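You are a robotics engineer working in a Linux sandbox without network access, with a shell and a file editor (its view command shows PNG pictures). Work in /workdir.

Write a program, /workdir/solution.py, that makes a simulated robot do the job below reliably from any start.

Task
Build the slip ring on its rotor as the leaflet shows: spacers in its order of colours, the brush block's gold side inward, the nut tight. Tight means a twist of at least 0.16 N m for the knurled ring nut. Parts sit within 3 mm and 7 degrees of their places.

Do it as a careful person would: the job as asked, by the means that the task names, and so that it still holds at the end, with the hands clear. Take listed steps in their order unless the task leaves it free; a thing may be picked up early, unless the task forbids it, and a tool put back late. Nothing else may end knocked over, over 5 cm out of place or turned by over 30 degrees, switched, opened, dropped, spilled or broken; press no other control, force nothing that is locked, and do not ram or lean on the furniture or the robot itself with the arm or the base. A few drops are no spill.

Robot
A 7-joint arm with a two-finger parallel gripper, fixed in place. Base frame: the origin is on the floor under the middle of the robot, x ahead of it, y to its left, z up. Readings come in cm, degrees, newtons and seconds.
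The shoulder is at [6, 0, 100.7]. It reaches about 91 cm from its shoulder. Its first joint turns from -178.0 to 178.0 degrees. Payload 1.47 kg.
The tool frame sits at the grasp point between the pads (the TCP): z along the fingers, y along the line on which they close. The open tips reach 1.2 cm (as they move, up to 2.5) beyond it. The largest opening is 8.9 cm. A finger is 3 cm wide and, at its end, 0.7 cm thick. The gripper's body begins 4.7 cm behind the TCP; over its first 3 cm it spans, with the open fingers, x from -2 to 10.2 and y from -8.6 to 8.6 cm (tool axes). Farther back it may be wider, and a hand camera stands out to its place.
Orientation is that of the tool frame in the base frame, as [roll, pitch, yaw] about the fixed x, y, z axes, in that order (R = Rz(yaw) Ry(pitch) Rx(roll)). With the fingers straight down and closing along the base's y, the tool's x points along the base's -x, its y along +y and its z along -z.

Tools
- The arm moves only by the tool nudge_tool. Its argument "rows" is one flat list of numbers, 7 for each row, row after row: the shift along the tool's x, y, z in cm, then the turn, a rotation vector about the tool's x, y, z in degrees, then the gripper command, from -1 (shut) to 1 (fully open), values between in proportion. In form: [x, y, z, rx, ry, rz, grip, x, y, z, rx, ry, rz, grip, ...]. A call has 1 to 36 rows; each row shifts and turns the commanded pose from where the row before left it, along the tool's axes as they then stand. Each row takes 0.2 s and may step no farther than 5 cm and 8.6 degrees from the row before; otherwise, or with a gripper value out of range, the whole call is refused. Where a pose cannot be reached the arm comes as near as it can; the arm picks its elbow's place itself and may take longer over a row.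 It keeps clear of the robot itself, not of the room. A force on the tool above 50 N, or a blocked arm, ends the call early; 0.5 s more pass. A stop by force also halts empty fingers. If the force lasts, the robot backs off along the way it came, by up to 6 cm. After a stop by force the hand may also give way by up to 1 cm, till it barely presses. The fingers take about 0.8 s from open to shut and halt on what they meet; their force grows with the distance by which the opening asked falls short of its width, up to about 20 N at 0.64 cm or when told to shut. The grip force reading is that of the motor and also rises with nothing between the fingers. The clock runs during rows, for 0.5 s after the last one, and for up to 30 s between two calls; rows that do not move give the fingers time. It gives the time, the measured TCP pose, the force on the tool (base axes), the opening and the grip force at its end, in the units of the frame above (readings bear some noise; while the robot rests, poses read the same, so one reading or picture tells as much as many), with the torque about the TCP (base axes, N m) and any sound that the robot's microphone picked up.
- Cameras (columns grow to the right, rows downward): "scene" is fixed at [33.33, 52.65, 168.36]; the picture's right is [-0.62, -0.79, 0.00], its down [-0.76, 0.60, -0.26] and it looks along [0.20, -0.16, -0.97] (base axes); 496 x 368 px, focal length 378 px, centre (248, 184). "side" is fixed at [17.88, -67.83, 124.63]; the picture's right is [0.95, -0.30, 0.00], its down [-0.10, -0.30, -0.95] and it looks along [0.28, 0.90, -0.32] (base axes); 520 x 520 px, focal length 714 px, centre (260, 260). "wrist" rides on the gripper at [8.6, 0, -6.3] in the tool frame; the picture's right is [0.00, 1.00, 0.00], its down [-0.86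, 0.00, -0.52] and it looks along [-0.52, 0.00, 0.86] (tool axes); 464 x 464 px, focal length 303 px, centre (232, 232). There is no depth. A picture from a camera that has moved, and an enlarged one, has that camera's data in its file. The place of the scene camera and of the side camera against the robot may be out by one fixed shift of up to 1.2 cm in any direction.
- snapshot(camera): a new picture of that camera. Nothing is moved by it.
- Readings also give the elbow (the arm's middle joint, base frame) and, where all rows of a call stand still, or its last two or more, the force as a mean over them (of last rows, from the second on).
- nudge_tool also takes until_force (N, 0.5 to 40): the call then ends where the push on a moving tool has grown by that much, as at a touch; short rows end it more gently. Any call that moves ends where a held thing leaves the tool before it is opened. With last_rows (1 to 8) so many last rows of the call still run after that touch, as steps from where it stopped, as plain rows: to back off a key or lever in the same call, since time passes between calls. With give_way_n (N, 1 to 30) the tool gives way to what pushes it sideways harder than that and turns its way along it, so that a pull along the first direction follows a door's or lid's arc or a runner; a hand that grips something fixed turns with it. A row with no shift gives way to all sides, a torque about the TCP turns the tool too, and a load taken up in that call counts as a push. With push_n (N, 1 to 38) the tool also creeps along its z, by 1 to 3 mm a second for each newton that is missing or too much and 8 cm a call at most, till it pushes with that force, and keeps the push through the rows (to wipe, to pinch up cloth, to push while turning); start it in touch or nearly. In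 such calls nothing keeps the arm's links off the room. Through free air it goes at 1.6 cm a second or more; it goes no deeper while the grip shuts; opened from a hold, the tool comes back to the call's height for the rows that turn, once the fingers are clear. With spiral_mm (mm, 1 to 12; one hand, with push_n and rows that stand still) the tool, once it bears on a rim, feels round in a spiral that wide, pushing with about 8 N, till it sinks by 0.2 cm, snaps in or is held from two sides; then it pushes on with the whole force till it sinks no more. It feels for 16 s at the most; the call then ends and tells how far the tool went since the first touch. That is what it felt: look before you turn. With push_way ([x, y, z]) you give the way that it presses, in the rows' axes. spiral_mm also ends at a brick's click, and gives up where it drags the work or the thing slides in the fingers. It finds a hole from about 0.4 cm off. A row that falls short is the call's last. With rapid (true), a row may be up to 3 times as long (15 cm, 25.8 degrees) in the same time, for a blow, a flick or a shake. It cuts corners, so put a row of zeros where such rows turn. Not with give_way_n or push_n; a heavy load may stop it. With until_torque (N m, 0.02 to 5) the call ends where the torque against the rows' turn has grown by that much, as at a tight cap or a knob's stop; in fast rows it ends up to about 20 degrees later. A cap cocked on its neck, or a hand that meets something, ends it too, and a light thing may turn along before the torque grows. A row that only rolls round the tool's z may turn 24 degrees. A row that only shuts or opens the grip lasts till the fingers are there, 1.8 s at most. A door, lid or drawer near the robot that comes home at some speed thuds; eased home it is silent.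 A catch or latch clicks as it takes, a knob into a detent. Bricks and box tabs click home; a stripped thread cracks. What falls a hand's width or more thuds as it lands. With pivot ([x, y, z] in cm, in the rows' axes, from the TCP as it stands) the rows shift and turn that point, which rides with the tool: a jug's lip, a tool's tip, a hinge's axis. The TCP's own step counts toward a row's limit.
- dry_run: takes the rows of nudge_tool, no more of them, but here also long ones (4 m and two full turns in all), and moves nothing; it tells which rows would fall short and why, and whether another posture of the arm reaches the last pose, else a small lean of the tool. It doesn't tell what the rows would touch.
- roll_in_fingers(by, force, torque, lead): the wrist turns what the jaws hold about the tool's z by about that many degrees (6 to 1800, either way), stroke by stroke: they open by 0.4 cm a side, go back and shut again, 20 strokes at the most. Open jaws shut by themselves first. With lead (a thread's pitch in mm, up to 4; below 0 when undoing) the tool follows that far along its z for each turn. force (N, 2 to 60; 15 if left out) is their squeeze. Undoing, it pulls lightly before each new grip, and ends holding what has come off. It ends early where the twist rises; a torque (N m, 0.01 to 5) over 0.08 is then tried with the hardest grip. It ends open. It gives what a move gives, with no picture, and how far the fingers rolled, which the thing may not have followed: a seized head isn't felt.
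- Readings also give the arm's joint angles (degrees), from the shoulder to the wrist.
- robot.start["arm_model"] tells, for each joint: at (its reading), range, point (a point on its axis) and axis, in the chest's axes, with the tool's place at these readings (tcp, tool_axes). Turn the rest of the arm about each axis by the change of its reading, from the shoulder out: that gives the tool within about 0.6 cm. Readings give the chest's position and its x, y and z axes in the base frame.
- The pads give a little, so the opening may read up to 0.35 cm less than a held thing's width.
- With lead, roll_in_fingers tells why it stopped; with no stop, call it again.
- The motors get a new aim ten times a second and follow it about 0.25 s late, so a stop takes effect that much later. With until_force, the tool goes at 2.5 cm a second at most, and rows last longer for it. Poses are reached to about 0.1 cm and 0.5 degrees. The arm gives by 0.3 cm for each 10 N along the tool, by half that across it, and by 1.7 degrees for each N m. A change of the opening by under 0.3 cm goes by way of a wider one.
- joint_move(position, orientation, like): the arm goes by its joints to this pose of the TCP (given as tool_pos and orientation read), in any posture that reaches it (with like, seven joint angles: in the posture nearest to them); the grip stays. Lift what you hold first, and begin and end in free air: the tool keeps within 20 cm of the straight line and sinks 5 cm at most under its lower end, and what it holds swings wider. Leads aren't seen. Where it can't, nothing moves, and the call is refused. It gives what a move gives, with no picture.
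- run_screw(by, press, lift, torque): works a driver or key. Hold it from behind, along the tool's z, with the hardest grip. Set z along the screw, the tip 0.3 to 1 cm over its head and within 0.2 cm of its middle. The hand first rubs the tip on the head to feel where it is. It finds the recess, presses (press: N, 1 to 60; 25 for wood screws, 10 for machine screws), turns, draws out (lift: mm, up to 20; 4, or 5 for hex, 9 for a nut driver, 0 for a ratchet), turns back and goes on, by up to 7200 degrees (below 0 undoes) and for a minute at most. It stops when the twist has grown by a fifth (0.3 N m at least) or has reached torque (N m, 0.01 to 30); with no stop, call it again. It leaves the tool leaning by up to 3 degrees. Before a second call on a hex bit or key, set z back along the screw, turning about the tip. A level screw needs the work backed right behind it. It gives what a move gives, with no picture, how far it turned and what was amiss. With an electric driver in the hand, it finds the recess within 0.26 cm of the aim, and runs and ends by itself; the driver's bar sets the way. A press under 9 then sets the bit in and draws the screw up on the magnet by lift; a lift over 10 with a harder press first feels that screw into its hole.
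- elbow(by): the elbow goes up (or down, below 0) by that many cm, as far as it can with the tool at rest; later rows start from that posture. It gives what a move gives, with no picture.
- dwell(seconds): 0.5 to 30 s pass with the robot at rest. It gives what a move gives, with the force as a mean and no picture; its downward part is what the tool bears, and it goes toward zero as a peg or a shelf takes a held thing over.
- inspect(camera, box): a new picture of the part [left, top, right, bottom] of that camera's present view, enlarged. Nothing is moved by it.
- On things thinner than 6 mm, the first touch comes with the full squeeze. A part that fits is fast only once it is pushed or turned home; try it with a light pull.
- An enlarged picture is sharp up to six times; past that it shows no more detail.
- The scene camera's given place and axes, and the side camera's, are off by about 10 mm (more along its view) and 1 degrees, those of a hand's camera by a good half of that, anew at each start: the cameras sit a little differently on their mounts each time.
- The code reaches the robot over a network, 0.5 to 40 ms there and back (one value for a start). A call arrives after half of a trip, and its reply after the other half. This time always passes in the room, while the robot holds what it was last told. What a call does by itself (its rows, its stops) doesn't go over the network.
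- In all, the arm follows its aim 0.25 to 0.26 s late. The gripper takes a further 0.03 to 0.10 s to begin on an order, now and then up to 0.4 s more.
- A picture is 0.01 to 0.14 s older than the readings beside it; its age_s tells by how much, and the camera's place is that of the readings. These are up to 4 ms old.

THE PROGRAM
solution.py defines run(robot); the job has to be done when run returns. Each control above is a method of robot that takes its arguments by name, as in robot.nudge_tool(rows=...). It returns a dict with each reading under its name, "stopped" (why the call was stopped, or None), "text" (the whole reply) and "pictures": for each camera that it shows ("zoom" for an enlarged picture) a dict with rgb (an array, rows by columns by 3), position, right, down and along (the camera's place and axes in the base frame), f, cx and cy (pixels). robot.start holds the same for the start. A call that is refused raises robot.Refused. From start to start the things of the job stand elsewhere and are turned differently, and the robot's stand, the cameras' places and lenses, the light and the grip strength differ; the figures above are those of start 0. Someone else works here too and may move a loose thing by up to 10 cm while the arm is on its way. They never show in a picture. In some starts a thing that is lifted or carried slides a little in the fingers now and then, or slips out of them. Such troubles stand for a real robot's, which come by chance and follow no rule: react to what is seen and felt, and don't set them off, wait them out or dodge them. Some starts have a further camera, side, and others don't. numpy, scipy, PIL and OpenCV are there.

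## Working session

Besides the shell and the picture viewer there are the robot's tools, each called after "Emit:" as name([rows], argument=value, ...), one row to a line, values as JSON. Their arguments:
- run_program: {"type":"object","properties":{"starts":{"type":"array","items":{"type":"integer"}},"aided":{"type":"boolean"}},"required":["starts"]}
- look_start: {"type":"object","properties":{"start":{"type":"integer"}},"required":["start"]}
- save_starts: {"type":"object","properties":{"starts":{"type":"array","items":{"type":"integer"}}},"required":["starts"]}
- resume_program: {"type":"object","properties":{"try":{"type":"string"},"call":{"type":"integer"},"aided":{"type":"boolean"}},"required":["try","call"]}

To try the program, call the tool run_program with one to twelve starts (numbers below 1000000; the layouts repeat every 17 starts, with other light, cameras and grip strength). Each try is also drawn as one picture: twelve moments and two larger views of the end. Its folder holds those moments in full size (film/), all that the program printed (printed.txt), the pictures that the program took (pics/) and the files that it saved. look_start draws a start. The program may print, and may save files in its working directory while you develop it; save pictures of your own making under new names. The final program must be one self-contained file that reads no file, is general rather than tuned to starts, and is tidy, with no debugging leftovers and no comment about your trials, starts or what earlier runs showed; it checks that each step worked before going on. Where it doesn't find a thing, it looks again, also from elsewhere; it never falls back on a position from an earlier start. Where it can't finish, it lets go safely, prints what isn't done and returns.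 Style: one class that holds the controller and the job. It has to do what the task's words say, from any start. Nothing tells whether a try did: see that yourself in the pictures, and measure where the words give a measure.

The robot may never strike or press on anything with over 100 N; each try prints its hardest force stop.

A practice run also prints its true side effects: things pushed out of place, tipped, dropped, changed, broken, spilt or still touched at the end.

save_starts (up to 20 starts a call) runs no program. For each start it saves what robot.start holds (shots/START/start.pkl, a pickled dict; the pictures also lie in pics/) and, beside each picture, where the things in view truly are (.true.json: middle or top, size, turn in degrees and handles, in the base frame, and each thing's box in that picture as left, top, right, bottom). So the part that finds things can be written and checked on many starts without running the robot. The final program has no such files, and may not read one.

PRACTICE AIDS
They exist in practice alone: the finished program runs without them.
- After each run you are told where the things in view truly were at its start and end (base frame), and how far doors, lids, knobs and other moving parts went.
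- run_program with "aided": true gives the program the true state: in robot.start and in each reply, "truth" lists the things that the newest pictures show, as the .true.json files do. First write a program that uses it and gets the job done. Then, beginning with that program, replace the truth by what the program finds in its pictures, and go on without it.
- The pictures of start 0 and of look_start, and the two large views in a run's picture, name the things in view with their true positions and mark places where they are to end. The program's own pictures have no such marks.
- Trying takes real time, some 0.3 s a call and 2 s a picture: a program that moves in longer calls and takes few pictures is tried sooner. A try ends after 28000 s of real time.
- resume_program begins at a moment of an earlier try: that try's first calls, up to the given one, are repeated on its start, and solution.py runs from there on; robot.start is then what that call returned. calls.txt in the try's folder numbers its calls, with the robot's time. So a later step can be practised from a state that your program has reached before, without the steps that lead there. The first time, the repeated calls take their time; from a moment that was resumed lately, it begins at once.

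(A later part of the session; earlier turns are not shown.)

View /workdir/v/a.png

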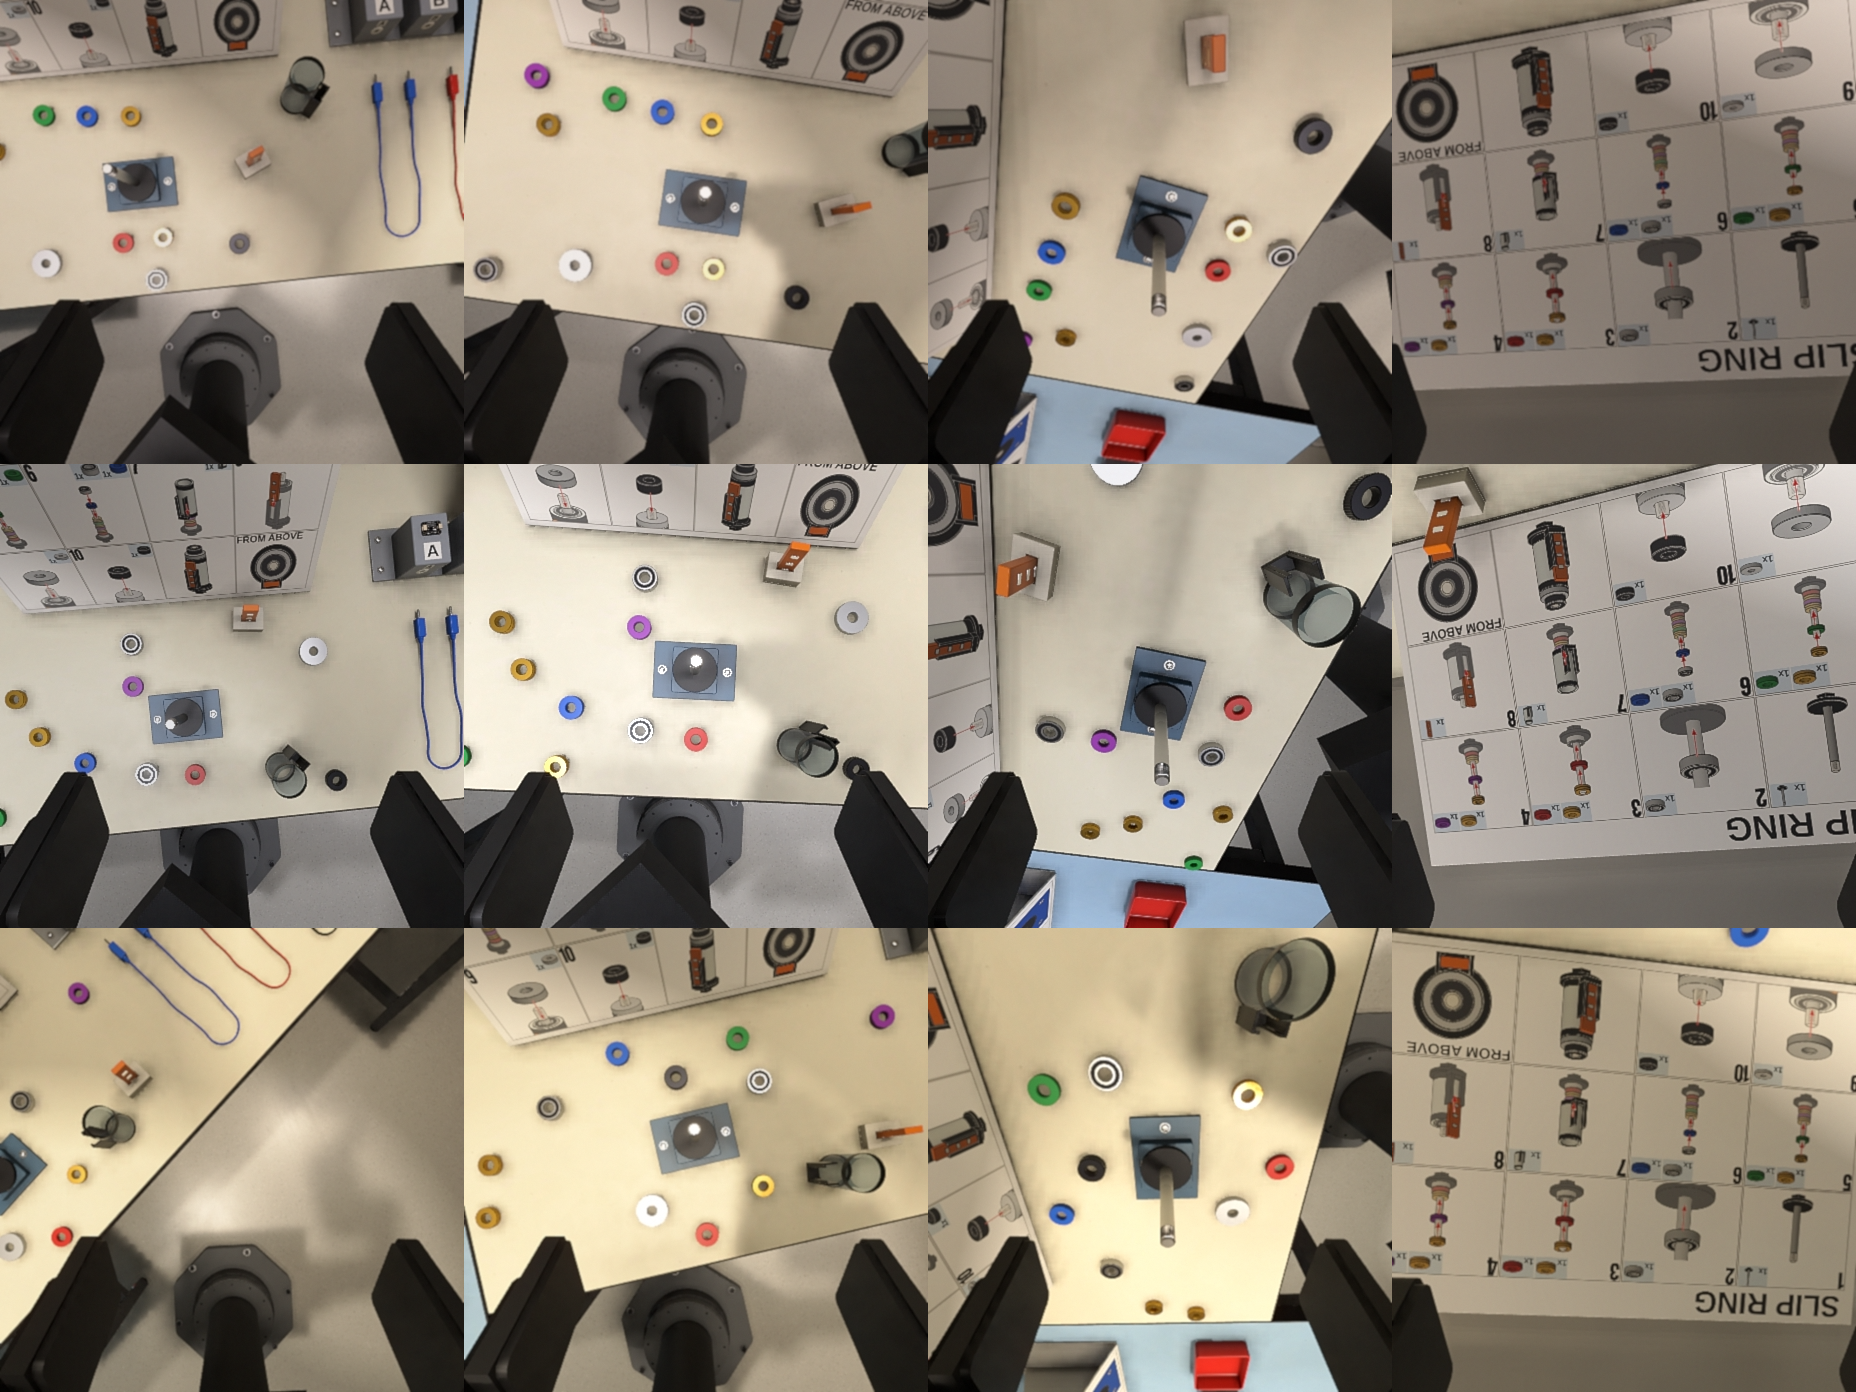

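```bash
cd /workdir; mkdir -p src; cat > src/vision.py <<'EOF'
from types import SimpleNamespace as Record

import cv2
import numpy as np
from scipy.ndimage import gaussian_filter1d, maximum_filter
from scipy.optimize import least_squares
from scipy.spatial.transform import Rotation

UP = np.array([0.0, 0.0, 1.0])
COLOURS = ("red", "purple", "green", "blue")
RINGS = {"bearing": (1.6, 1.0), "brass": (1.4, 0.9), "cover": (2.05, 0.8), "nut": (1.5, 1.2),
         **{colour: (1.5, 0.8) for colour in COLOURS}}
BORE = 0.69


def heading(degrees):
    a = np.radians(degrees)
    return np.stack([np.cos(a), np.sin(a), 0 * a], -1)


def make_view(picture, mount):
    axes = np.array([picture["right"], picture["down"], picture["along"]], float)
    view = Record(rgb=picture["rgb"].astype(np.float32), given=(np.array(picture["position"], float), axes),
                  f=picture["f"], centre=np.array([picture["cx"], picture["cy"]]) - 0.5)
    return remount(view, mount)


def remount(view, mount):
    """Corrects a view's camera pose by the mount's error: a shift and a turn in the camera's axes."""
    position, axes = view.given
    view.pos = position + mount[:3] @ axes
    view.axes = Rotation.from_rotvec(mount[3:], degrees=True).as_matrix() @ axes
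    return view


def project(view, points):
    q = (points - view.pos) @ view.axes.T
    return view.centre + view.f * q[..., :2] / np.maximum(q[..., 2:], 1e-3)


def unproject(view, pixels, z):
    flat = (np.asarray(pixels, float) - view.centre) / view.f
    rays = np.concatenate([flat, np.ones_like(flat[..., :1])], -1) @ view.axes
    return view.pos + rays * (z - view.pos[2]) / np.minimum(rays[..., 2:], -1e-3)


def in_frame(view, pixels, margin=2):
    size = np.array(view.rgb.shape[1::-1])
    return np.all((pixels > margin) & (pixels < size - 1 - margin), -1)


def sample(image, pixels):
    grid = pixels.astype(np.float32).reshape(pixels.shape[0], -1, 2)
    values = cv2.remap(image, grid, None, cv2.INTER_LINEAR, borderMode=cv2.BORDER_REPLICATE)
    return values.reshape(pixels.shape[:-1] + image.shape[2:])


def plan_view(view, z, scale, limit=42):
    """The picture laid onto the level plane at z: its image and each pixel's place in the room."""
    h, w = view.rgb.shape[:2]
    middle = unproject(view, [w / 2, h / 2], z)
    corners = unproject(view, [[0, 0], [w, 0], [0, h], [w, h]], z)
    low, high = np.maximum(corners.min(0), middle - limit), np.minimum(corners.max(0), middle + limit)
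    x, y = np.meshgrid(np.arange(low[0], high[0], 1 / scale), np.arange(low[1], high[1], 1 / scale))
    places = np.stack([x, y, np.full_like(x, z)], -1)
    pixels = project(view, places)
    shrink = view.f / np.linalg.norm(middle - view.pos) / scale
    source = cv2.GaussianBlur(view.rgb, (0, 0), 0.4 * shrink) if shrink > 1.5 else view.rgb
    return sample(source, pixels), places, in_frame(view, pixels)


def edge_field(image, valid):
    """Edge direction as a doubled angle, with a weight that levels off for strong edges."""
    smooth = cv2.GaussianBlur(image, (0, 0), 0.7)
    gx, gy = (cv2.Sobel(smooth, cv2.CV_32F, *d, scale=1 / 8) for d in ((1, 0), (0, 1)))
    c, s, power = (gx * gx - gy * gy).sum(-1), 2 * (gx * gy).sum(-1), (gx * gx + gy * gy).sum(-1)
    weight = valid / (power + 40)
    return (c * weight).astype(np.float32), (s * weight).astype(np.float32)


def circle_score(field, radius, width=0.7):
    k = np.arange(-int(radius + 3), int(radius + 3) + 1)
    x, y = np.meshgrid(k, k)
    band = np.exp(-0.5 * ((np.hypot(x, y) - radius) / width) ** 2)
    band /= band.sum()
    angle = 2 * np.arctan2(y, x)
    return sum(cv2.filter2D(f, -1, band * wave(angle)) for f, wave in zip(field, (np.cos, np.sin)))


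def peaks(score, least, spacing):
    rows, cols = np.nonzero((score == maximum_filter(score, spacing)) & (score > least))
    return sorted(zip(rows, cols), key=lambda rc: -score[rc])


def circle(centre, radius, angles, axes=np.eye(3)):
    """Points on a circle and its tangents there, as one array of six columns."""
    return np.hstack([centre + radius * heading(angles) @ axes, heading(angles + 90) @ axes])


def segment(a, b, count):
    steps = (np.arange(count)[:, None] + 1) / (count + 1)
    return np.hstack([a + (b - a) * steps, np.tile((b - a) / np.linalg.norm(b - a), (count, 1))])


def find_edges(view, outline, reach):
    """For each point of an outline, the strongest edge within reach (cm) across it."""
    pixels = project(view, outline[:, :3])
    along = project(view, outline[:, :3] + 0.01 * outline[:, 3:6]) - pixels
    along /= np.linalg.norm(along, axis=1, keepdims=True) + 1e-9
    across = along[:, ::-1] * [1, -1]
    per_cm = view.f / np.median(np.linalg.norm(outline[:, :3] - view.pos, axis=1))
    span = max(reach * per_cm, 1.5)
    steps = np.arange(-np.ceil(2 * span) - 4, np.ceil(2 * span) + 5) / 2
    strip = (pixels[:, None, None] + steps[None, :, None, None] * across[:, None, None]
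             + np.arange(-1, 2)[None, None, :, None] * along[:, None, None])
    profile = sample(view.rgb, strip).mean(2)
    slope = np.linalg.norm(gaussian_filter1d(profile, 1.4, axis=1, order=1, mode="nearest"), axis=-1) * 2
    summit = (slope >= np.roll(slope, 1, 1)) & (slope >= np.roll(slope, -1, 1)) & (np.abs(steps) <= span)
    best = np.argmax(summit * slope * np.exp(-(steps / span) ** 2), 1).clip(1, len(steps) - 2)
    index = np.arange(len(best))
    a, b, c = (slope[index, best + d] for d in (-1, 0, 1))
    offset = steps[best] + 0.25 * (a - c) / np.minimum(a - 2 * b + c, -1e-6)
    weight = summit[index, best] * in_frame(view, pixels, span + 2) * b ** 2 / (b ** 2 + 25)
    return pixels + across * (offset * (weight > 0))[:, None], across / per_cm, weight


def fit_outline(views, outline, guess, reaches, slack=None):
    """Fits outline(parameters, view) to the edges in the views.

    Gives the parameters and the share of the outline that lies on an edge.
    """
    guess = x = np.array(guess, float)
    slack = np.full(len(x), 10.0) if slack is None else np.asarray(slack, float)
    for reach in reaches:
        edges = [find_edges(view, outline(x, view), reach) for view in views]
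        weight = np.concatenate([edge[2] for edge in edges])

        def misses(p):
            return np.concatenate([((project(view, outline(p, view)[:, :3]) - spot) * across).sum(1)
                                   for view, (spot, across, _) in zip(views, edges)])

        miss = misses(x)
        jacobian = np.stack([(misses(x + d) - miss) / 1e-3 for d in 1e-3 * np.eye(len(x))], 1)
        scale, step = reach / 3, np.zeros(len(x))
        for _ in range(6):
            w = weight / (1 + ((miss + jacobian @ step) / scale) ** 2) / scale ** 2
            step = -np.linalg.solve((jacobian.T * w) @ jacobian + np.diag(slack ** -2),
                                    (jacobian.T * w) @ miss + (x - guess) / slack ** 2)
        x = x + step
    return x, float(np.mean(weight * (np.abs(miss + jacobian @ step) < max(0.6 * reach, 0.05))))


def ring_face(top, radius, axes=np.eye(3)):
    return np.vstack([circle(top, radius, np.arange(0, 360, 7.5), axes), circle(top, BORE, np.arange(0, 360, 15.0), axes)])


def colour_name(rgb):
    """The name of a clear colour, or None for greys."""
    hue, saturation, _ = cv2.cvtColor(np.float32(rgb).reshape(1, 1, 3) / 255, cv2.COLOR_RGB2HSV)[0, 0]
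    if saturation < 0.28 or np.ptp(rgb) < 30:
        return None
    for limit, name in ((18, "red"), (75, "brass"), (175, "green"), (250, "blue"), (335, "purple")):
        if hue < limit:
            return name
    return "red"


def ring_kind(view, top, radius):
    """Tells a ring by its size and the colours of its top face."""
    if radius > 1.85:
        return "cover"
    inner, middle = (np.median(sample(view.rgb, project(view, circle(top, r, np.arange(0, 360, 15.0))[:, :3])), 0)
                     for r in (0.82, 1.14))
    if colour_name(middle) in COLOURS:
        return colour_name(middle)
    if inner.mean() > 1.22 * middle.mean() + 6 and np.ptp(middle) < 0.3 * middle.max() + 8:
        return "bearing"
    if colour_name(middle) == "brass" and middle.max() > 70 or middle.max() > 200:
        return "brass"
    return "nut"


def find_rings(view, table, scale=9):
    """All rings that lie flat on the table in this view."""
    image, places, valid = plan_view(view, table + 0.9, scale)
    field = edge_field(image, valid)
    radii = (1.38, 1.5, 1.6, 2.05)
    outer = np.stack([circle_score(field, r * scale) for r in radii])
    score = np.minimum(outer.max(0), 1.3 * circle_score(field, (BORE - 0.04) * scale))
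    rings = []
    for spot in peaks(score, 0.3, 2 * scale)[:25]:
        radius = radii[outer[(slice(None), *spot)].argmax()]
        pixel = project(view, places[spot])
        kind = ring_kind(view, places[spot], radius)
        radius, height = RINGS[kind]
        z = table + height
        xy, quality = fit_outline([view], lambda p, _: ring_face(np.append(p, z), radius - 0.02),
                                  unproject(view, pixel, z)[:2], (0.25, 0.15, 0.1))
        top = np.append(xy, z)
        rings.append(Record(kind=ring_kind(view, top, radius), top=top, pixel=project(view, top),
                            quality=quality, score=float(score[spot]), view=view))
    return rings
EOF
cat > t_rings.py <<'EOF'
import sys,pickle,time; sys.path.insert(0,'src')
from vision import *
NAME={'ball':'bearing','brass':'brass','end':'cover','knurled':'nut','red':'red','blue':'blue','green':'green','purple':'purple'}
def truth_rings(T): return [(NAME[t['name'].split()[0]],np.array(t['centre'])) for t in T if t['name'].split()[-1] in('bearing','ring','cover','nut','spacer')]
if __name__=='__main__':
  for s in sys.argv[1:]:
    d=pickle.load(open(f'data/{s}.pkl','rb')); TR=truth_rings(d['T'])
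    for i,(tag,pic,*_) in enumerate(d['D']):
        if tag not in('scan','over','cal'): continue
        v=make_view(pic,np.zeros(6)); t0=time.time(); R=find_rings(v,74); dt=time.time()-t0
        out=[]; hit=set(); q=[]
        for r in R:
            e=[np.linalg.norm(r.top[:2]-c[:2]) for k,c in TR]; j=int(np.argmin(e))
            if e[j]<2:
                hit.add(j); q.append((r.score,r.quality))
                if TR[j][0]!=r.kind: out.append(f'{TR[j][0]}->{r.kind}')
            else: out.append(f'FP({r.kind},{r.score:.2f},{r.quality:.2f})')
        miss=[k for j,(k,c) in enumerate(TR) if j not in hit and in_frame(v,project(v,c),14) and project(v,c)[1]<290]
        print(s,i,tag,len(hit),'min',np.round(np.min(q,0),2) if q else '',' '.join(out),'MISS' if miss else '',miss or '',f'{dt:.1f}s')
EOF
python3 t_rings.py a4 a7 a10 a13
```

```text
a4 0 scan 8 min [0.7  0.39] FP(cover,0.88,0.29) bearing->nut FP(brass,0.38,0.27) FP(nut,0.36,0.24) FP(nut,0.33,0.26) FP(cover,0.32,0.18) FP(cover,0.32,0.25)   2.7s
a4 1 scan 10 min [0.33 0.15] bearing->nut FP(nut,0.38,0.25) FP(blue,0.38,0.15) FP(cover,0.31,0.25)   1.2s
a4 2 over 6 min [0.69 0.41] FP(cover,0.92,0.43) FP(red,0.42,0.24) FP(nut,0.39,0.22) FP(nut,0.38,0.22) FP(nut,0.31,0.16) FP(nut,0.31,0.15) FP(cover,0.30,0.24)   1.2s
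a4 3 over 11 min [0.82 0.17] FP(nut,0.65,0.30) FP(bearing,0.50,0.18) FP(cover,0.38,0.16) FP(cover,0.37,0.22) FP(nut,0.34,0.12) FP(cover,0.31,0.17) FP(nut,0.31,0.26)   1.2s
a4 4 over 10 min [0.45 0.18] bearing->nut FP(nut,0.40,0.30) FP(blue,0.36,0.18) FP(nut,0.35,0.19) FP(nut,0.34,0.22) FP(nut,0.33,0.27) FP(red,0.33,0.13) FP(blue,0.32,0.18)   1.0s
a4 5 cal 11 min [0.34 0.27] FP(nut,0.46,0.26) bearing->nut   0.9s
a4 6 cal 10 min [0.57 0.45] bearing->nut FP(cover,0.32,0.23)   0.7s
a4 7 cal 10 min [0.49 0.34] FP(nut,0.51,0.28) FP(nut,0.45,0.26) FP(nut,0.44,0.33) FP(nut,0.41,0.27) FP(cover,0.41,0.19) FP(nut,0.40,0.30) FP(nut,0.36,0.24) FP(nut,0.31,0.18) FP(cover,0.31,0.22) FP(nut,0.31,0.17)   0.9s
a4 8 cal 8 min [0.41 0.24] FP(cover,0.49,0.34) FP(red,0.41,0.23) nut->cover FP(red,0.40,0.22) FP(nut,0.34,0.20) FP(cover,0.31,0.28) FP(nut,0.31,0.27) FP(nut,0.31,0.25) FP(nut,0.31,0.21) FP(nut,0.30,0.28)   0.8s
a4 9 cal 10 min [0.54 0.4 ] FP(nut,0.53,0.30) FP(nut,0.50,0.18) FP(nut,0.43,0.24) FP(nut,0.42,0.25) FP(nut,0.41,0.20) FP(cover,0.40,0.21) FP(nut,0.40,0.41) FP(nut,0.37,0.39) FP(cover,0.34,0.25) FP(nut,0.33,0.23) FP(cover,0.33,0.17) FP(nut,0.30,0.16)   0.7s
a7 0 scan 9 min [0.76 0.54] FP(cover,0.77,0.29) FP(nut,0.55,0.34) FP(brass,0.45,0.21) FP(brass,0.40,0.21) FP(nut,0.38,0.32) FP(nut,0.38,0.33) FP(cover,0.37,0.31) FP(nut,0.37,0.28) FP(nut,0.36,0.18) FP(nut,0.34,0.30) FP(nut,0.33,0.28) FP(nut,0.32,0.23) FP(nut,0.31,0.23)   2.0s
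a7 1 scan 8 min [0.63 0.42] bearing->nut FP(nut,0.41,0.19) FP(blue,0.36,0.11) FP(cover,0.35,0.23) FP(blue,0.34,0.20) FP(nut,0.33,0.27) FP(red,0.30,0.35) FP(blue,0.30,0.14)   0.9s
a7 2 over 6 min [0.34 0.08] FP(cover,0.93,0.51) bearing->nut FP(bearing,0.45,0.27) FP(brass,0.45,0.38) FP(nut,0.42,0.33) FP(nut,0.34,0.28) FP(cover,0.34,0.25) FP(nut,0.31,0.19) FP(nut,0.30,0.27)   1.1s
a7 3 over 10 min [0.54 0.49] FP(cover,0.75,0.33) FP(nut,0.51,0.16) FP(nut,0.40,0.32) FP(cover,0.39,0.42) FP(cover,0.35,0.19) FP(cover,0.33,0.20) FP(brass,0.32,0.27)   1.1s
a7 4 over 9 min [0.85 0.54] FP(nut,0.42,0.33) FP(nut,0.40,0.29) FP(blue,0.38,0.14) FP(nut,0.36,0.25) FP(nut,0.31,0.36) FP(red,0.30,0.21)   0.9s
a7 5 cal 8 min [0.3  0.12] FP(nut,0.48,0.20) FP(cover,0.38,0.24)   0.7s
a7 6 cal 10 min [0.31 0.28] bearing->nut FP(nut,0.35,0.25) FP(nut,0.33,0.11) FP(brass,0.33,0.28) FP(red,0.32,0.29) FP(nut,0.31,0.27)   0.6s
a7 7 cal 9 min [0.35 0.16] FP(nut,0.62,0.29) FP(nut,0.49,0.39) FP(nut,0.48,0.20) FP(nut,0.48,0.35) FP(nut,0.45,0.27) FP(bearing,0.45,0.23) FP(nut,0.44,0.29) FP(nut,0.43,0.28) FP(nut,0.42,0.44) brass->cover FP(bearing,0.38,0.35) FP(nut,0.34,0.24) FP(nut,0.34,0.33) FP(bearing,0.34,0.25) FP(nut,0.32,0.24)   0.8s
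a7 8 cal 8 min [0.35 0.26] FP(nut,0.44,0.32) nut->cover nut->cover FP(cover,0.33,0.27) FP(cover,0.31,0.36) FP(cover,0.31,0.25)   0.8s
a7 9 cal 8 min [0.32 0.15] bearing->nut FP(nut,0.63,0.30) FP(nut,0.62,0.39) FP(nut,0.55,0.34) FP(cover,0.47,0.21) FP(cover,0.45,0.20) FP(nut,0.42,0.21) FP(nut,0.41,0.46) FP(nut,0.40,0.42) FP(cover,0.40,0.27) FP(cover,0.38,0.37) FP(bearing,0.37,0.34) FP(cover,0.37,0.38) FP(nut,0.37,0.27) FP(nut,0.35,0.20) cover->nut FP(cover,0.32,0.33) FP(nut,0.31,0.49)   0.8s
a10 0 scan 11 min [0.54 0.38] FP(cover,0.76,0.27) FP(nut,0.50,0.45) FP(nut,0.41,0.40) FP(nut,0.40,0.16) FP(nut,0.38,0.17) FP(nut,0.38,0.20) FP(cover,0.38,0.19) FP(nut,0.35,0.32) FP(nut,0.34,0.25) FP(brass,0.30,0.20) FP(nut,0.30,0.19) FP(nut,0.30,0.22)   1.8s
a10 1 scan 5 min [0.67 0.3 ] FP(nut,0.43,0.22) FP(nut,0.38,0.42) FP(cover,0.37,0.17) FP(blue,0.35,0.18) FP(nut,0.35,0.24) FP(nut,0.34,0.19) FP(nut,0.34,0.16) FP(cover,0.34,0.17) FP(blue,0.33,0.28) FP(nut,0.33,0.38) FP(nut,0.32,0.25) FP(cover,0.32,0.23)   1.2s
a10 2 over 6 min [0.68 0.46] FP(cover,0.85,0.41) FP(nut,0.43,0.19) FP(nut,0.35,0.17) FP(nut,0.32,0.31) FP(nut,0.31,0.28)   0.8s
a10 3 over 11 min [0.32 0.22] FP(nut,0.43,0.22) FP(nut,0.42,0.16) FP(nut,0.39,0.22) FP(nut,0.39,0.19) FP(nut,0.37,0.14) FP(nut,0.37,0.25) FP(nut,0.36,0.28) FP(nut,0.36,0.21) FP(brass,0.34,0.23) FP(nut,0.33,0.27) bearing->nut FP(nut,0.32,0.23) FP(nut,0.31,0.29)   1.3s
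a10 4 over 9 min [0.52 0.3 ] FP(blue,0.38,0.16) FP(cover,0.37,0.12) FP(nut,0.37,0.21) FP(nut,0.34,0.34) FP(nut,0.33,0.14) FP(nut,0.33,0.17) FP(cover,0.31,0.11)   1.6s
a10 5 cal 8 min [0.43 0.42] bearing->nut FP(cover,0.42,0.31) FP(nut,0.33,0.22) FP(nut,0.30,0.25)   0.9s
a10 6 cal 9 min [0.46 0.36] FP(nut,0.34,0.30) FP(nut,0.33,0.39) FP(bearing,0.32,0.35) FP(cover,0.32,0.21) FP(cover,0.31,0.17) FP(nut,0.30,0.33)   0.8s
a10 7 cal 9 min [0.32 0.13] FP(nut,0.58,0.30) FP(bearing,0.53,0.35) FP(nut,0.48,0.52) FP(bearing,0.48,0.43) FP(cover,0.44,0.26) FP(nut,0.44,0.26) FP(nut,0.41,0.28) FP(nut,0.41,0.45) FP(brass,0.39,0.24) FP(cover,0.39,0.41) FP(nut,0.38,0.25) bearing->nut FP(bearing,0.35,0.35) FP(nut,0.35,0.15) FP(cover,0.35,0.31) FP(nut,0.35,0.12)   1.0s
a10 8 cal 7 min [0.53 0.33] FP(nut,0.36,0.27) FP(nut,0.32,0.23) FP(cover,0.31,0.16) FP(nut,0.31,0.19) FP(cover,0.31,0.11)   0.9s
a10 9 cal 7 min [0.57 0.41] FP(nut,0.42,0.38) FP(nut,0.42,0.36) FP(nut,0.41,0.31) FP(nut,0.41,0.32) FP(bearing,0.40,0.29) FP(nut,0.40,0.38) FP(bearing,0.37,0.27) FP(nut,0.36,0.25) FP(nut,0.35,0.26) FP(nut,0.33,0.25) FP(cover,0.33,0.33) FP(nut,0.31,0.19) FP(blue,0.31,0.29) FP(cover,0.30,0.34)   1.1s
a13 0 scan 5 min [0.36 0.25] FP(brass,0.45,0.24) FP(nut,0.36,0.19) FP(cover,0.35,0.28) FP(nut,0.34,0.26) FP(brass,0.31,0.12)   0.9s
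a13 1 scan 10 min [0.74 0.25] bearing->nut bearing->nut FP(bearing,0.50,0.20) FP(nut,0.48,0.41) FP(cover,0.44,0.20) FP(nut,0.42,0.19) FP(nut,0.39,0.23) FP(nut,0.34,0.16) FP(nut,0.32,0.19) FP(cover,0.31,0.17) FP(nut,0.31,0.20) FP(blue,0.31,0.14)   1.7s
a13 2 over 7 min [0.7  0.43] FP(cover,0.91,0.48) FP(brass,0.50,0.29) FP(nut,0.45,0.19) FP(nut,0.34,0.32) FP(nut,0.33,0.19)   0.8s
a13 3 over 11 min [0.71 0.39] FP(nut,0.69,0.19) FP(bearing,0.45,0.14) FP(nut,0.41,0.21) FP(nut,0.39,0.26) FP(nut,0.38,0.23) FP(nut,0.36,0.26) FP(nut,0.36,0.11) FP(nut,0.35,0.22) FP(cover,0.34,0.19) FP(nut,0.33,0.25) FP(bearing,0.33,0.23)   1.2s
a13 4 over 8 min [0.75 0.32] FP(blue,0.40,0.11) FP(nut,0.38,0.25) FP(cover,0.36,0.19) FP(nut,0.36,0.24) FP(bearing,0.33,0.13) FP(nut,0.33,0.22) FP(cover,0.33,0.09) FP(blue,0.30,0.14)   1.2s
a13 5 cal 9 min [0.44 0.21] FP(cover,0.47,0.22) FP(nut,0.33,0.28) FP(cover,0.30,0.19)   0.7s
a13 6 cal 10 min [0.5 0.4] FP(nut,0.52,0.28) FP(brass,0.39,0.14) FP(nut,0.33,0.25)   1.0s
a13 7 cal 9 min [0.31 0.23] FP(nut,0.54,0.28) FP(nut,0.53,0.24) FP(cover,0.49,0.29) FP(nut,0.49,0.24) FP(nut,0.47,0.38) FP(nut,0.45,0.27) FP(nut,0.45,0.35) FP(nut,0.37,0.31) FP(nut,0.34,0.25) FP(nut,0.34,0.31) FP(nut,0.33,0.16) FP(cover,0.33,0.39) FP(cover,0.31,0.30) FP(cover,0.30,0.26) FP(cover,0.30,0.15)   0.8s
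a13 8 cal 9 min [0.39 0.32] FP(bearing,0.49,0.11) purple->nut FP(blue,0.36,0.26) FP(blue,0.34,0.30) FP(cover,0.34,0.22) FP(cover,0.33,0.21) FP(nut,0.32,0.19) FP(nut,0.31,0.13)   0.8s
a13 9 cal 9 min [0.42 0.19] bearing->nut FP(nut,0.51,0.30) FP(nut,0.47,0.34) FP(nut,0.44,0.39) FP(brass,0.43,0.43) FP(nut,0.43,0.34) FP(cover,0.43,0.22) FP(nut,0.42,0.15) FP(nut,0.42,0.29) FP(nut,0.40,0.20) FP(nut,0.37,0.27) FP(cover,0.36,0.27) FP(nut,0.35,0.20) FP(nut,0.32,0.06) FP(nut,0.32,0.25) FP(bearing,0.31,0.15)   1.0s
```

```bash
cd /workdir; cat >> src/vision.py <<'EOF'


def group(rings, within):
    """Gathers sightings of the same ring, the clearest first."""
    groups = []
    for ring in sorted(rings, key=lambda r: -r.score):
        near = [g for g in groups if np.linalg.norm(g[0].top[:2] - ring.top[:2]) < within]
        if not near:
            groups.append([ring])
        elif all(other.view is not ring.view for other in near[0]):
            near[0].append(ring)
    return groups


def calibrate(rings, mount, table, within):
    """The mount's error and the table's height that make all sightings of each ring agree."""
    groups = [[r for r in g if r.kind == g[0].kind] for g in group([r for r in rings if r.score > 0.55], within)]
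    groups = [g for g in groups if len(g) >= 3]
    seen = [r for g in groups for r in g]
    if len(seen) < 15:
        return mount, table, np.inf
    which = np.repeat(np.arange(len(groups)), [len(g) for g in groups])
    heights = np.array([RINGS[r.kind][1] for r in seen])
    origins, axes = (np.array([r.view.given[i] for r in seen]) for i in (0, 1))
    rays = np.array([(r.pixel - r.view.centre) / r.view.f for r in seen])

    def misses(p):
        tops = np.column_stack([p[7:].reshape(-1, 2)[which], p[6] + heights])
        q = Rotation.from_rotvec(p[3:6], degrees=True).apply(np.einsum("nij,nj->ni", axes, tops - origins) - p[:3])
        return np.concatenate([(q[:, :2] - rays * q[:, 2:]).ravel(), 0.02 * p[:6]])

    start = np.concatenate([mount, [table], *[np.median([r.top[:2] for r in g], 0) for g in groups]])
    fit = least_squares(misses, least_squares(misses, start, loss="soft_l1", f_scale=0.1).x, loss="cauchy", f_scale=0.03)
    return fit.x[:6], fit.x[6], float(np.median(np.abs(fit.fun[:-6])))
EOF
cat > t_cal.py <<'EOF'
from t_rings import *
np.set_printoptions(precision=3,suppress=True,linewidth=200)
for s in sys.argv[1:]:
    d=pickle.load(open(f'data/{s}.pkl','rb')); TR=truth_rings(d['T'])
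    mount=np.zeros(6); table=74.
    V=[make_view(pic,mount) for tag,pic,*_ in d['D'] if tag in('scan','over','cal')]
    for it,w in enumerate((2.2,0.5)):
        R=[r for v in V for r in find_rings(remount(v,mount),table)]
        mount,table,res=calibrate(R,mount,table,w)
        print(s,mount,round(table,3),round(res,4))
    R=[r for v in V for r in find_rings(remount(v,mount),table)]
    G=group(R,0.35); E=[]
    for g in G:
        if len(g)<2: continue
        xy=np.median([r.top[:2] for r in g],0); e=[np.linalg.norm(xy-c[:2]) for k,c in TR]; j=int(np.argmin(e))
        if e[j]<1: E.append(xy-TR[j][1][:2])
        else: print('   FP',len(g),[(r.kind,round(r.score,2)) for r in g],xy)
    print('  n',len(E),'mean',np.mean(E,0),'std',np.std(E,0))
    d['mount']=mount; d['table']=table; pickle.dump(d,open(f'data/{s}.pkl','wb'))
EOF
python3 t_cal.py a4 a7 a10 a13
```

```text
a4 [-0.145  0.085  1.193  0.952 -0.169  0.531] 73.924 0.0136
a4 [-0.138  0.112  1.169  0.9   -0.162  0.555] 73.914 0.0147
   FP 2 [('nut', 0.44), ('nut', 0.34)] [82.782 34.024]
   FP 2 [('nut', 0.35), ('nut', 0.32)] [63.711 36.574]
  n 12 mean [-0.01   0.036] std [0.103 0.079]
a7 [-0.371 -0.122  1.25   0.537 -0.688  0.103] 73.86 0.0114
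a7 [-0.39  -0.098  1.212  0.513 -0.706  0.089] 73.874 0.0099
   FP 2 [('cover', 0.8), ('cover', 0.33)] [62.768 39.401]
   FP 2 [('bearing', 0.48), ('cover', 0.4)] [40.68  19.518]
   FP 2 [('cover', 0.37), ('nut', 0.35)] [54.368 37.368]
   FP 2 [('nut', 0.35), ('nut', 0.33)] [72.312 26.282]
   FP 2 [('nut', 0.33), ('nut', 0.32)] [61.868 54.77 ]
  n 12 mean [0.07 0.  ] std [0.037 0.125]
a10 [ 0.418 -0.454 -0.167  0.503  0.029  0.212] 73.895 0.0132
a10 [ 0.42  -0.464 -0.125  0.509  0.027  0.203] 73.879 0.0145
   FP 2 [('cover', 0.76), ('nut', 0.43)] [ 29.571 -73.586]
   FP 2 [('nut', 0.5), ('nut', 0.36)] [ 34.64  -54.039]
   FP 2 [('bearing', 0.34), ('bearing', 0.32)] [ 34.708 -53.417]
   FP 2 [('nut', 0.33), ('nut', 0.31)] [ 34.856 -52.344]
   FP 2 [('nut', 0.32), ('nut', 0.32)] [ 31.361 -53.853]
  n 12 mean [-0.04  0.01] std [0.153 0.207]
a13 [-0.608 -0.207  0.709  0.103 -0.184  0.51 ] 73.834 0.017
a13 [-0.611 -0.207  0.719  0.105 -0.189  0.504] 73.813 0.0158
   FP 2 [('cover', 0.54), ('nut', 0.38)] [83.421 34.357]
   FP 3 [('nut', 0.53), ('cover', 0.36), ('bearing', 0.33)] [61.106 13.772]
   FP 3 [('brass', 0.51), ('bearing', 0.48), ('bearing', 0.38)] [60.568 13.984]
   FP 2 [('nut', 0.47), ('nut', 0.45)] [58.4   55.865]
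   FP 2 [('cover', 0.47), ('cover', 0.46)] [61.654 13.883]
   FP 2 [('nut', 0.4), ('nut', 0.39)] [59.852 16.202]
  n 13 mean [-0.064  0.004] std [0.117 0.164]
```

```bash
cd /workdir; cat > t_cal2.py <<'EOF'
from t_rings import *
np.set_printoptions(precision=3,suppress=True,linewidth=200)
for s in sys.argv[1:]:
    d=pickle.load(open(f'data/{s}.pkl','rb')); TR=truth_rings(d['T']); mount,table=d['mount'],d['table']
    V=[make_view(pic,mount) for tag,pic,*_ in d['D'] if tag in('scan','over','cal')]
    R=[r for v in V for r in find_rings(v,table) if r.score>0.55]
    O=[]
    for r in R:
        e=[np.linalg.norm(r.top[:2]-c[:2]) for k,c in TR]; j=int(np.argmin(e))
        if e[j]<0.6 and TR[j][0]==r.kind: O.append((r,j))
    print(s,len(O),' '.join(f"{TR[j][0]}:{np.round(np.median([r.top[:2] for r,i in O if i==j],0)-TR[j][1][:2],2)}" for j in sorted({j for r,j in O})))
    for free in ([],[6],[6,7],[6,7,8]):
        def res(q):
            p=np.zeros(9); p[list(range(6))+free]=q; out=[]
            for r,j in O:
                v=remount(r.view,p[:6]); P=np.append(TR[j][1][:2],74+RINGS[r.kind][1]+p[6]); x=(P-v.pos)@v.axes.T; m=x[:2]/x[2]; m=m*(1+p[7]+p[8]*m@m)
                out.append((m-(r.pixel-v.centre)/v.f)*x[2])
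            return np.ravel(out)
        f=least_squares(res,np.zeros(6+len(free)),loss='soft_l1',f_scale=0.05); print('   ',f.x,np.std(f.fun))
EOF
python3 t_cal2.py a4 a7 a10 a13
```

```text
a4 84 bearing:[-0.01 -0.01] red:[ 0.05 -0.03] brass:[-0.03  0.03] purple:[0.05 0.03] brass:[ 0.02 -0.  ] green:[0.01 0.01] brass:[-0.03  0.03] blue:[ 0.07 -0.05] bearing:[0.06 0.06] cover:[0.06 0.04] nut:[-0.04  0.03]
    [-0.145  0.121  1.044  0.933 -0.17   0.598] 0.07381513082737604
    [-0.146  0.09   1.074  0.967 -0.171  0.601 -0.031] 0.07342810124275571
    [-0.145  0.09   1.085  0.969 -0.171  0.601 -0.029 -0.   ] 0.07335916158909049
    [-0.145  0.111  1.077  0.939 -0.17   0.6   -0.02  -0.001  0.002] 0.07339940700003714
a7 76 bearing:[ 0.04 -0.08] red:[0.09 0.  ] brass:[ 0.03 -0.05] purple:[ 0.04 -0.07] brass:[ 0.08 -0.01] green:[ 0.1  -0.02] brass:[ 0.07 -0.03] blue:[0.05 0.01] bearing:[ 0.12 -0.05] cover:[ 0.14 -0.03] nut:[ 0.07 -0.06]
    [-0.392 -0.078  1.053  0.528 -0.655  0.096] 0.06696665456902821
    [-0.386 -0.147  1.141  0.6   -0.647  0.115 -0.093] 0.06578105863094304
    [-0.387 -0.141  1.159  0.591 -0.649  0.114 -0.088 -0.001] 0.06565422156270788
    [-0.381 -0.137  1.144  0.585 -0.641  0.115 -0.088 -0.001  0.002] 0.0655903904223506
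a10 70 bearing:[-0.01  0.05] red:[-0.02  0.12] brass:[0.   0.11] purple:[-0.01  0.03] brass:[0.04 0.07] green:[0.02 0.09] brass:[0.01 0.12] blue:[0.05 0.11] bearing:[0.01 0.07] cover:[-0.05 -0.  ] nut:[0.06 0.12]
    [ 0.348 -0.28  -0.242  0.24  -0.112  0.143] 0.09034582394804275
    [ 0.332 -0.634  0.062  0.658 -0.137  0.166 -0.285] 0.08107175577322505
    [ 0.321 -0.571  0.282  0.574 -0.155  0.163 -0.242 -0.007] 0.07850824601869383
    [ 0.306 -0.562  0.275  0.563 -0.179  0.16  -0.237 -0.007 -0.002] 0.07833175467174164
a13 73 bearing:[-0.05  0.  ] red:[-0.08  0.04] brass:[-0.05 -0.01] purple:[-0.06 -0.04] brass:[-0.06  0.11] green:[-0.05  0.04] brass:[-0.06  0.1 ] blue:[-0.08  0.  ] bearing:[-0.02  0.08] cover:[-0.1  -0.03] nut:[-0.18  0.06]
    [-0.623  0.103  0.543 -0.303 -0.246  0.441] 0.1160080841640499
    [-0.613 -0.147  0.774 -0.018 -0.236  0.472 -0.239] 0.10869734780398536
    [-0.618 -0.152  0.935 -0.009 -0.244  0.474 -0.22  -0.005] 0.10791578245919044
    [-0.625 -0.2    0.897  0.056 -0.254  0.482 -0.244 -0.001 -0.009] 0.10464871761845865
```

```bash
cd /workdir; cat > dev.py <<'EOF'
import sys,pickle,time; sys.path.insert(0,'src')
from vision import *
np.set_printoptions(precision=3,suppress=True,linewidth=200)
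def draw(view,outlines,k=1,gamma=0.75,crop=None):
    im=(255*(view.rgb[:,:,::-1]/255).clip(0,1)**gamma).astype(np.uint8); im=cv2.resize(im,None,fx=k,fy=k,interpolation=cv2.INTER_CUBIC)
    for o,c in zip(outlines,[(0,255,255),(255,0,255),(0,255,0),(255,255,0)]*5):
        for p in (project(view,o[:,:3])+.5)*k-.5: cv2.circle(im,(int(p[0]*16),int(p[1]*16)),14,c,-1,cv2.LINE_AA,4)
    if crop is not None:
        c=((project(view,crop[0])+.5)*k).astype(int); h=crop[1]
        im=cv2.copyMakeBorder(im,h,h,h,h,0); c=np.clip(c,0,np.array(im.shape[1::-1])-2*h); im=im[c[1]:c[1]+2*h,c[0]:c[0]+2*h]
    return im
def sheet(name,L,cols):
    L=list(L)
    while len(L)%cols: L.append(L[0]*0)
    cv2.imwrite(f'v/{name}.png',np.vstack([np.hstack(L[i:i+cols]) for i in range(0,len(L),cols)]))
def get(T,n): return [t for t in T if t['name'].startswith(n)][0]
EOF
cat > t_geo.py <<'EOF'
from dev import *
L=[]
for s in ('a4','a7'):
    d=pickle.load(open(f'data/{s}.pkl','rb')); t=get(d['T'],'clear')
    V=[make_view(pic,d['mount']) for tag,pic,*_ in d['D'] if tag=='clear']
    o=np.array([*t['centre'][:2],d['table']+.05]); ex=heading(t['yaw']-90); ey=heading(t['yaw'])
    P=lambda x,y,z:o+x*ex+y*ey+z*UP
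    A=np.arange(0,360,10.)
    W=np.vstack([circle(o+UP*z,2.1,A) for z in (0,7.9)])
    Q=np.vstack([segment(P(*a),P(*b),10) for y in (-1.25,1.25) for a,b in [((3.3,y,0),(3.3,y,5.5)),((3.3,y,5.5),(1.7,y,5.5))]])
    L+=[draw(v,[W,Q],k=1.4) for v in V]
sheet('a',L,3)
EOF
python3 t_geo.py
```

```text
(no output)
```

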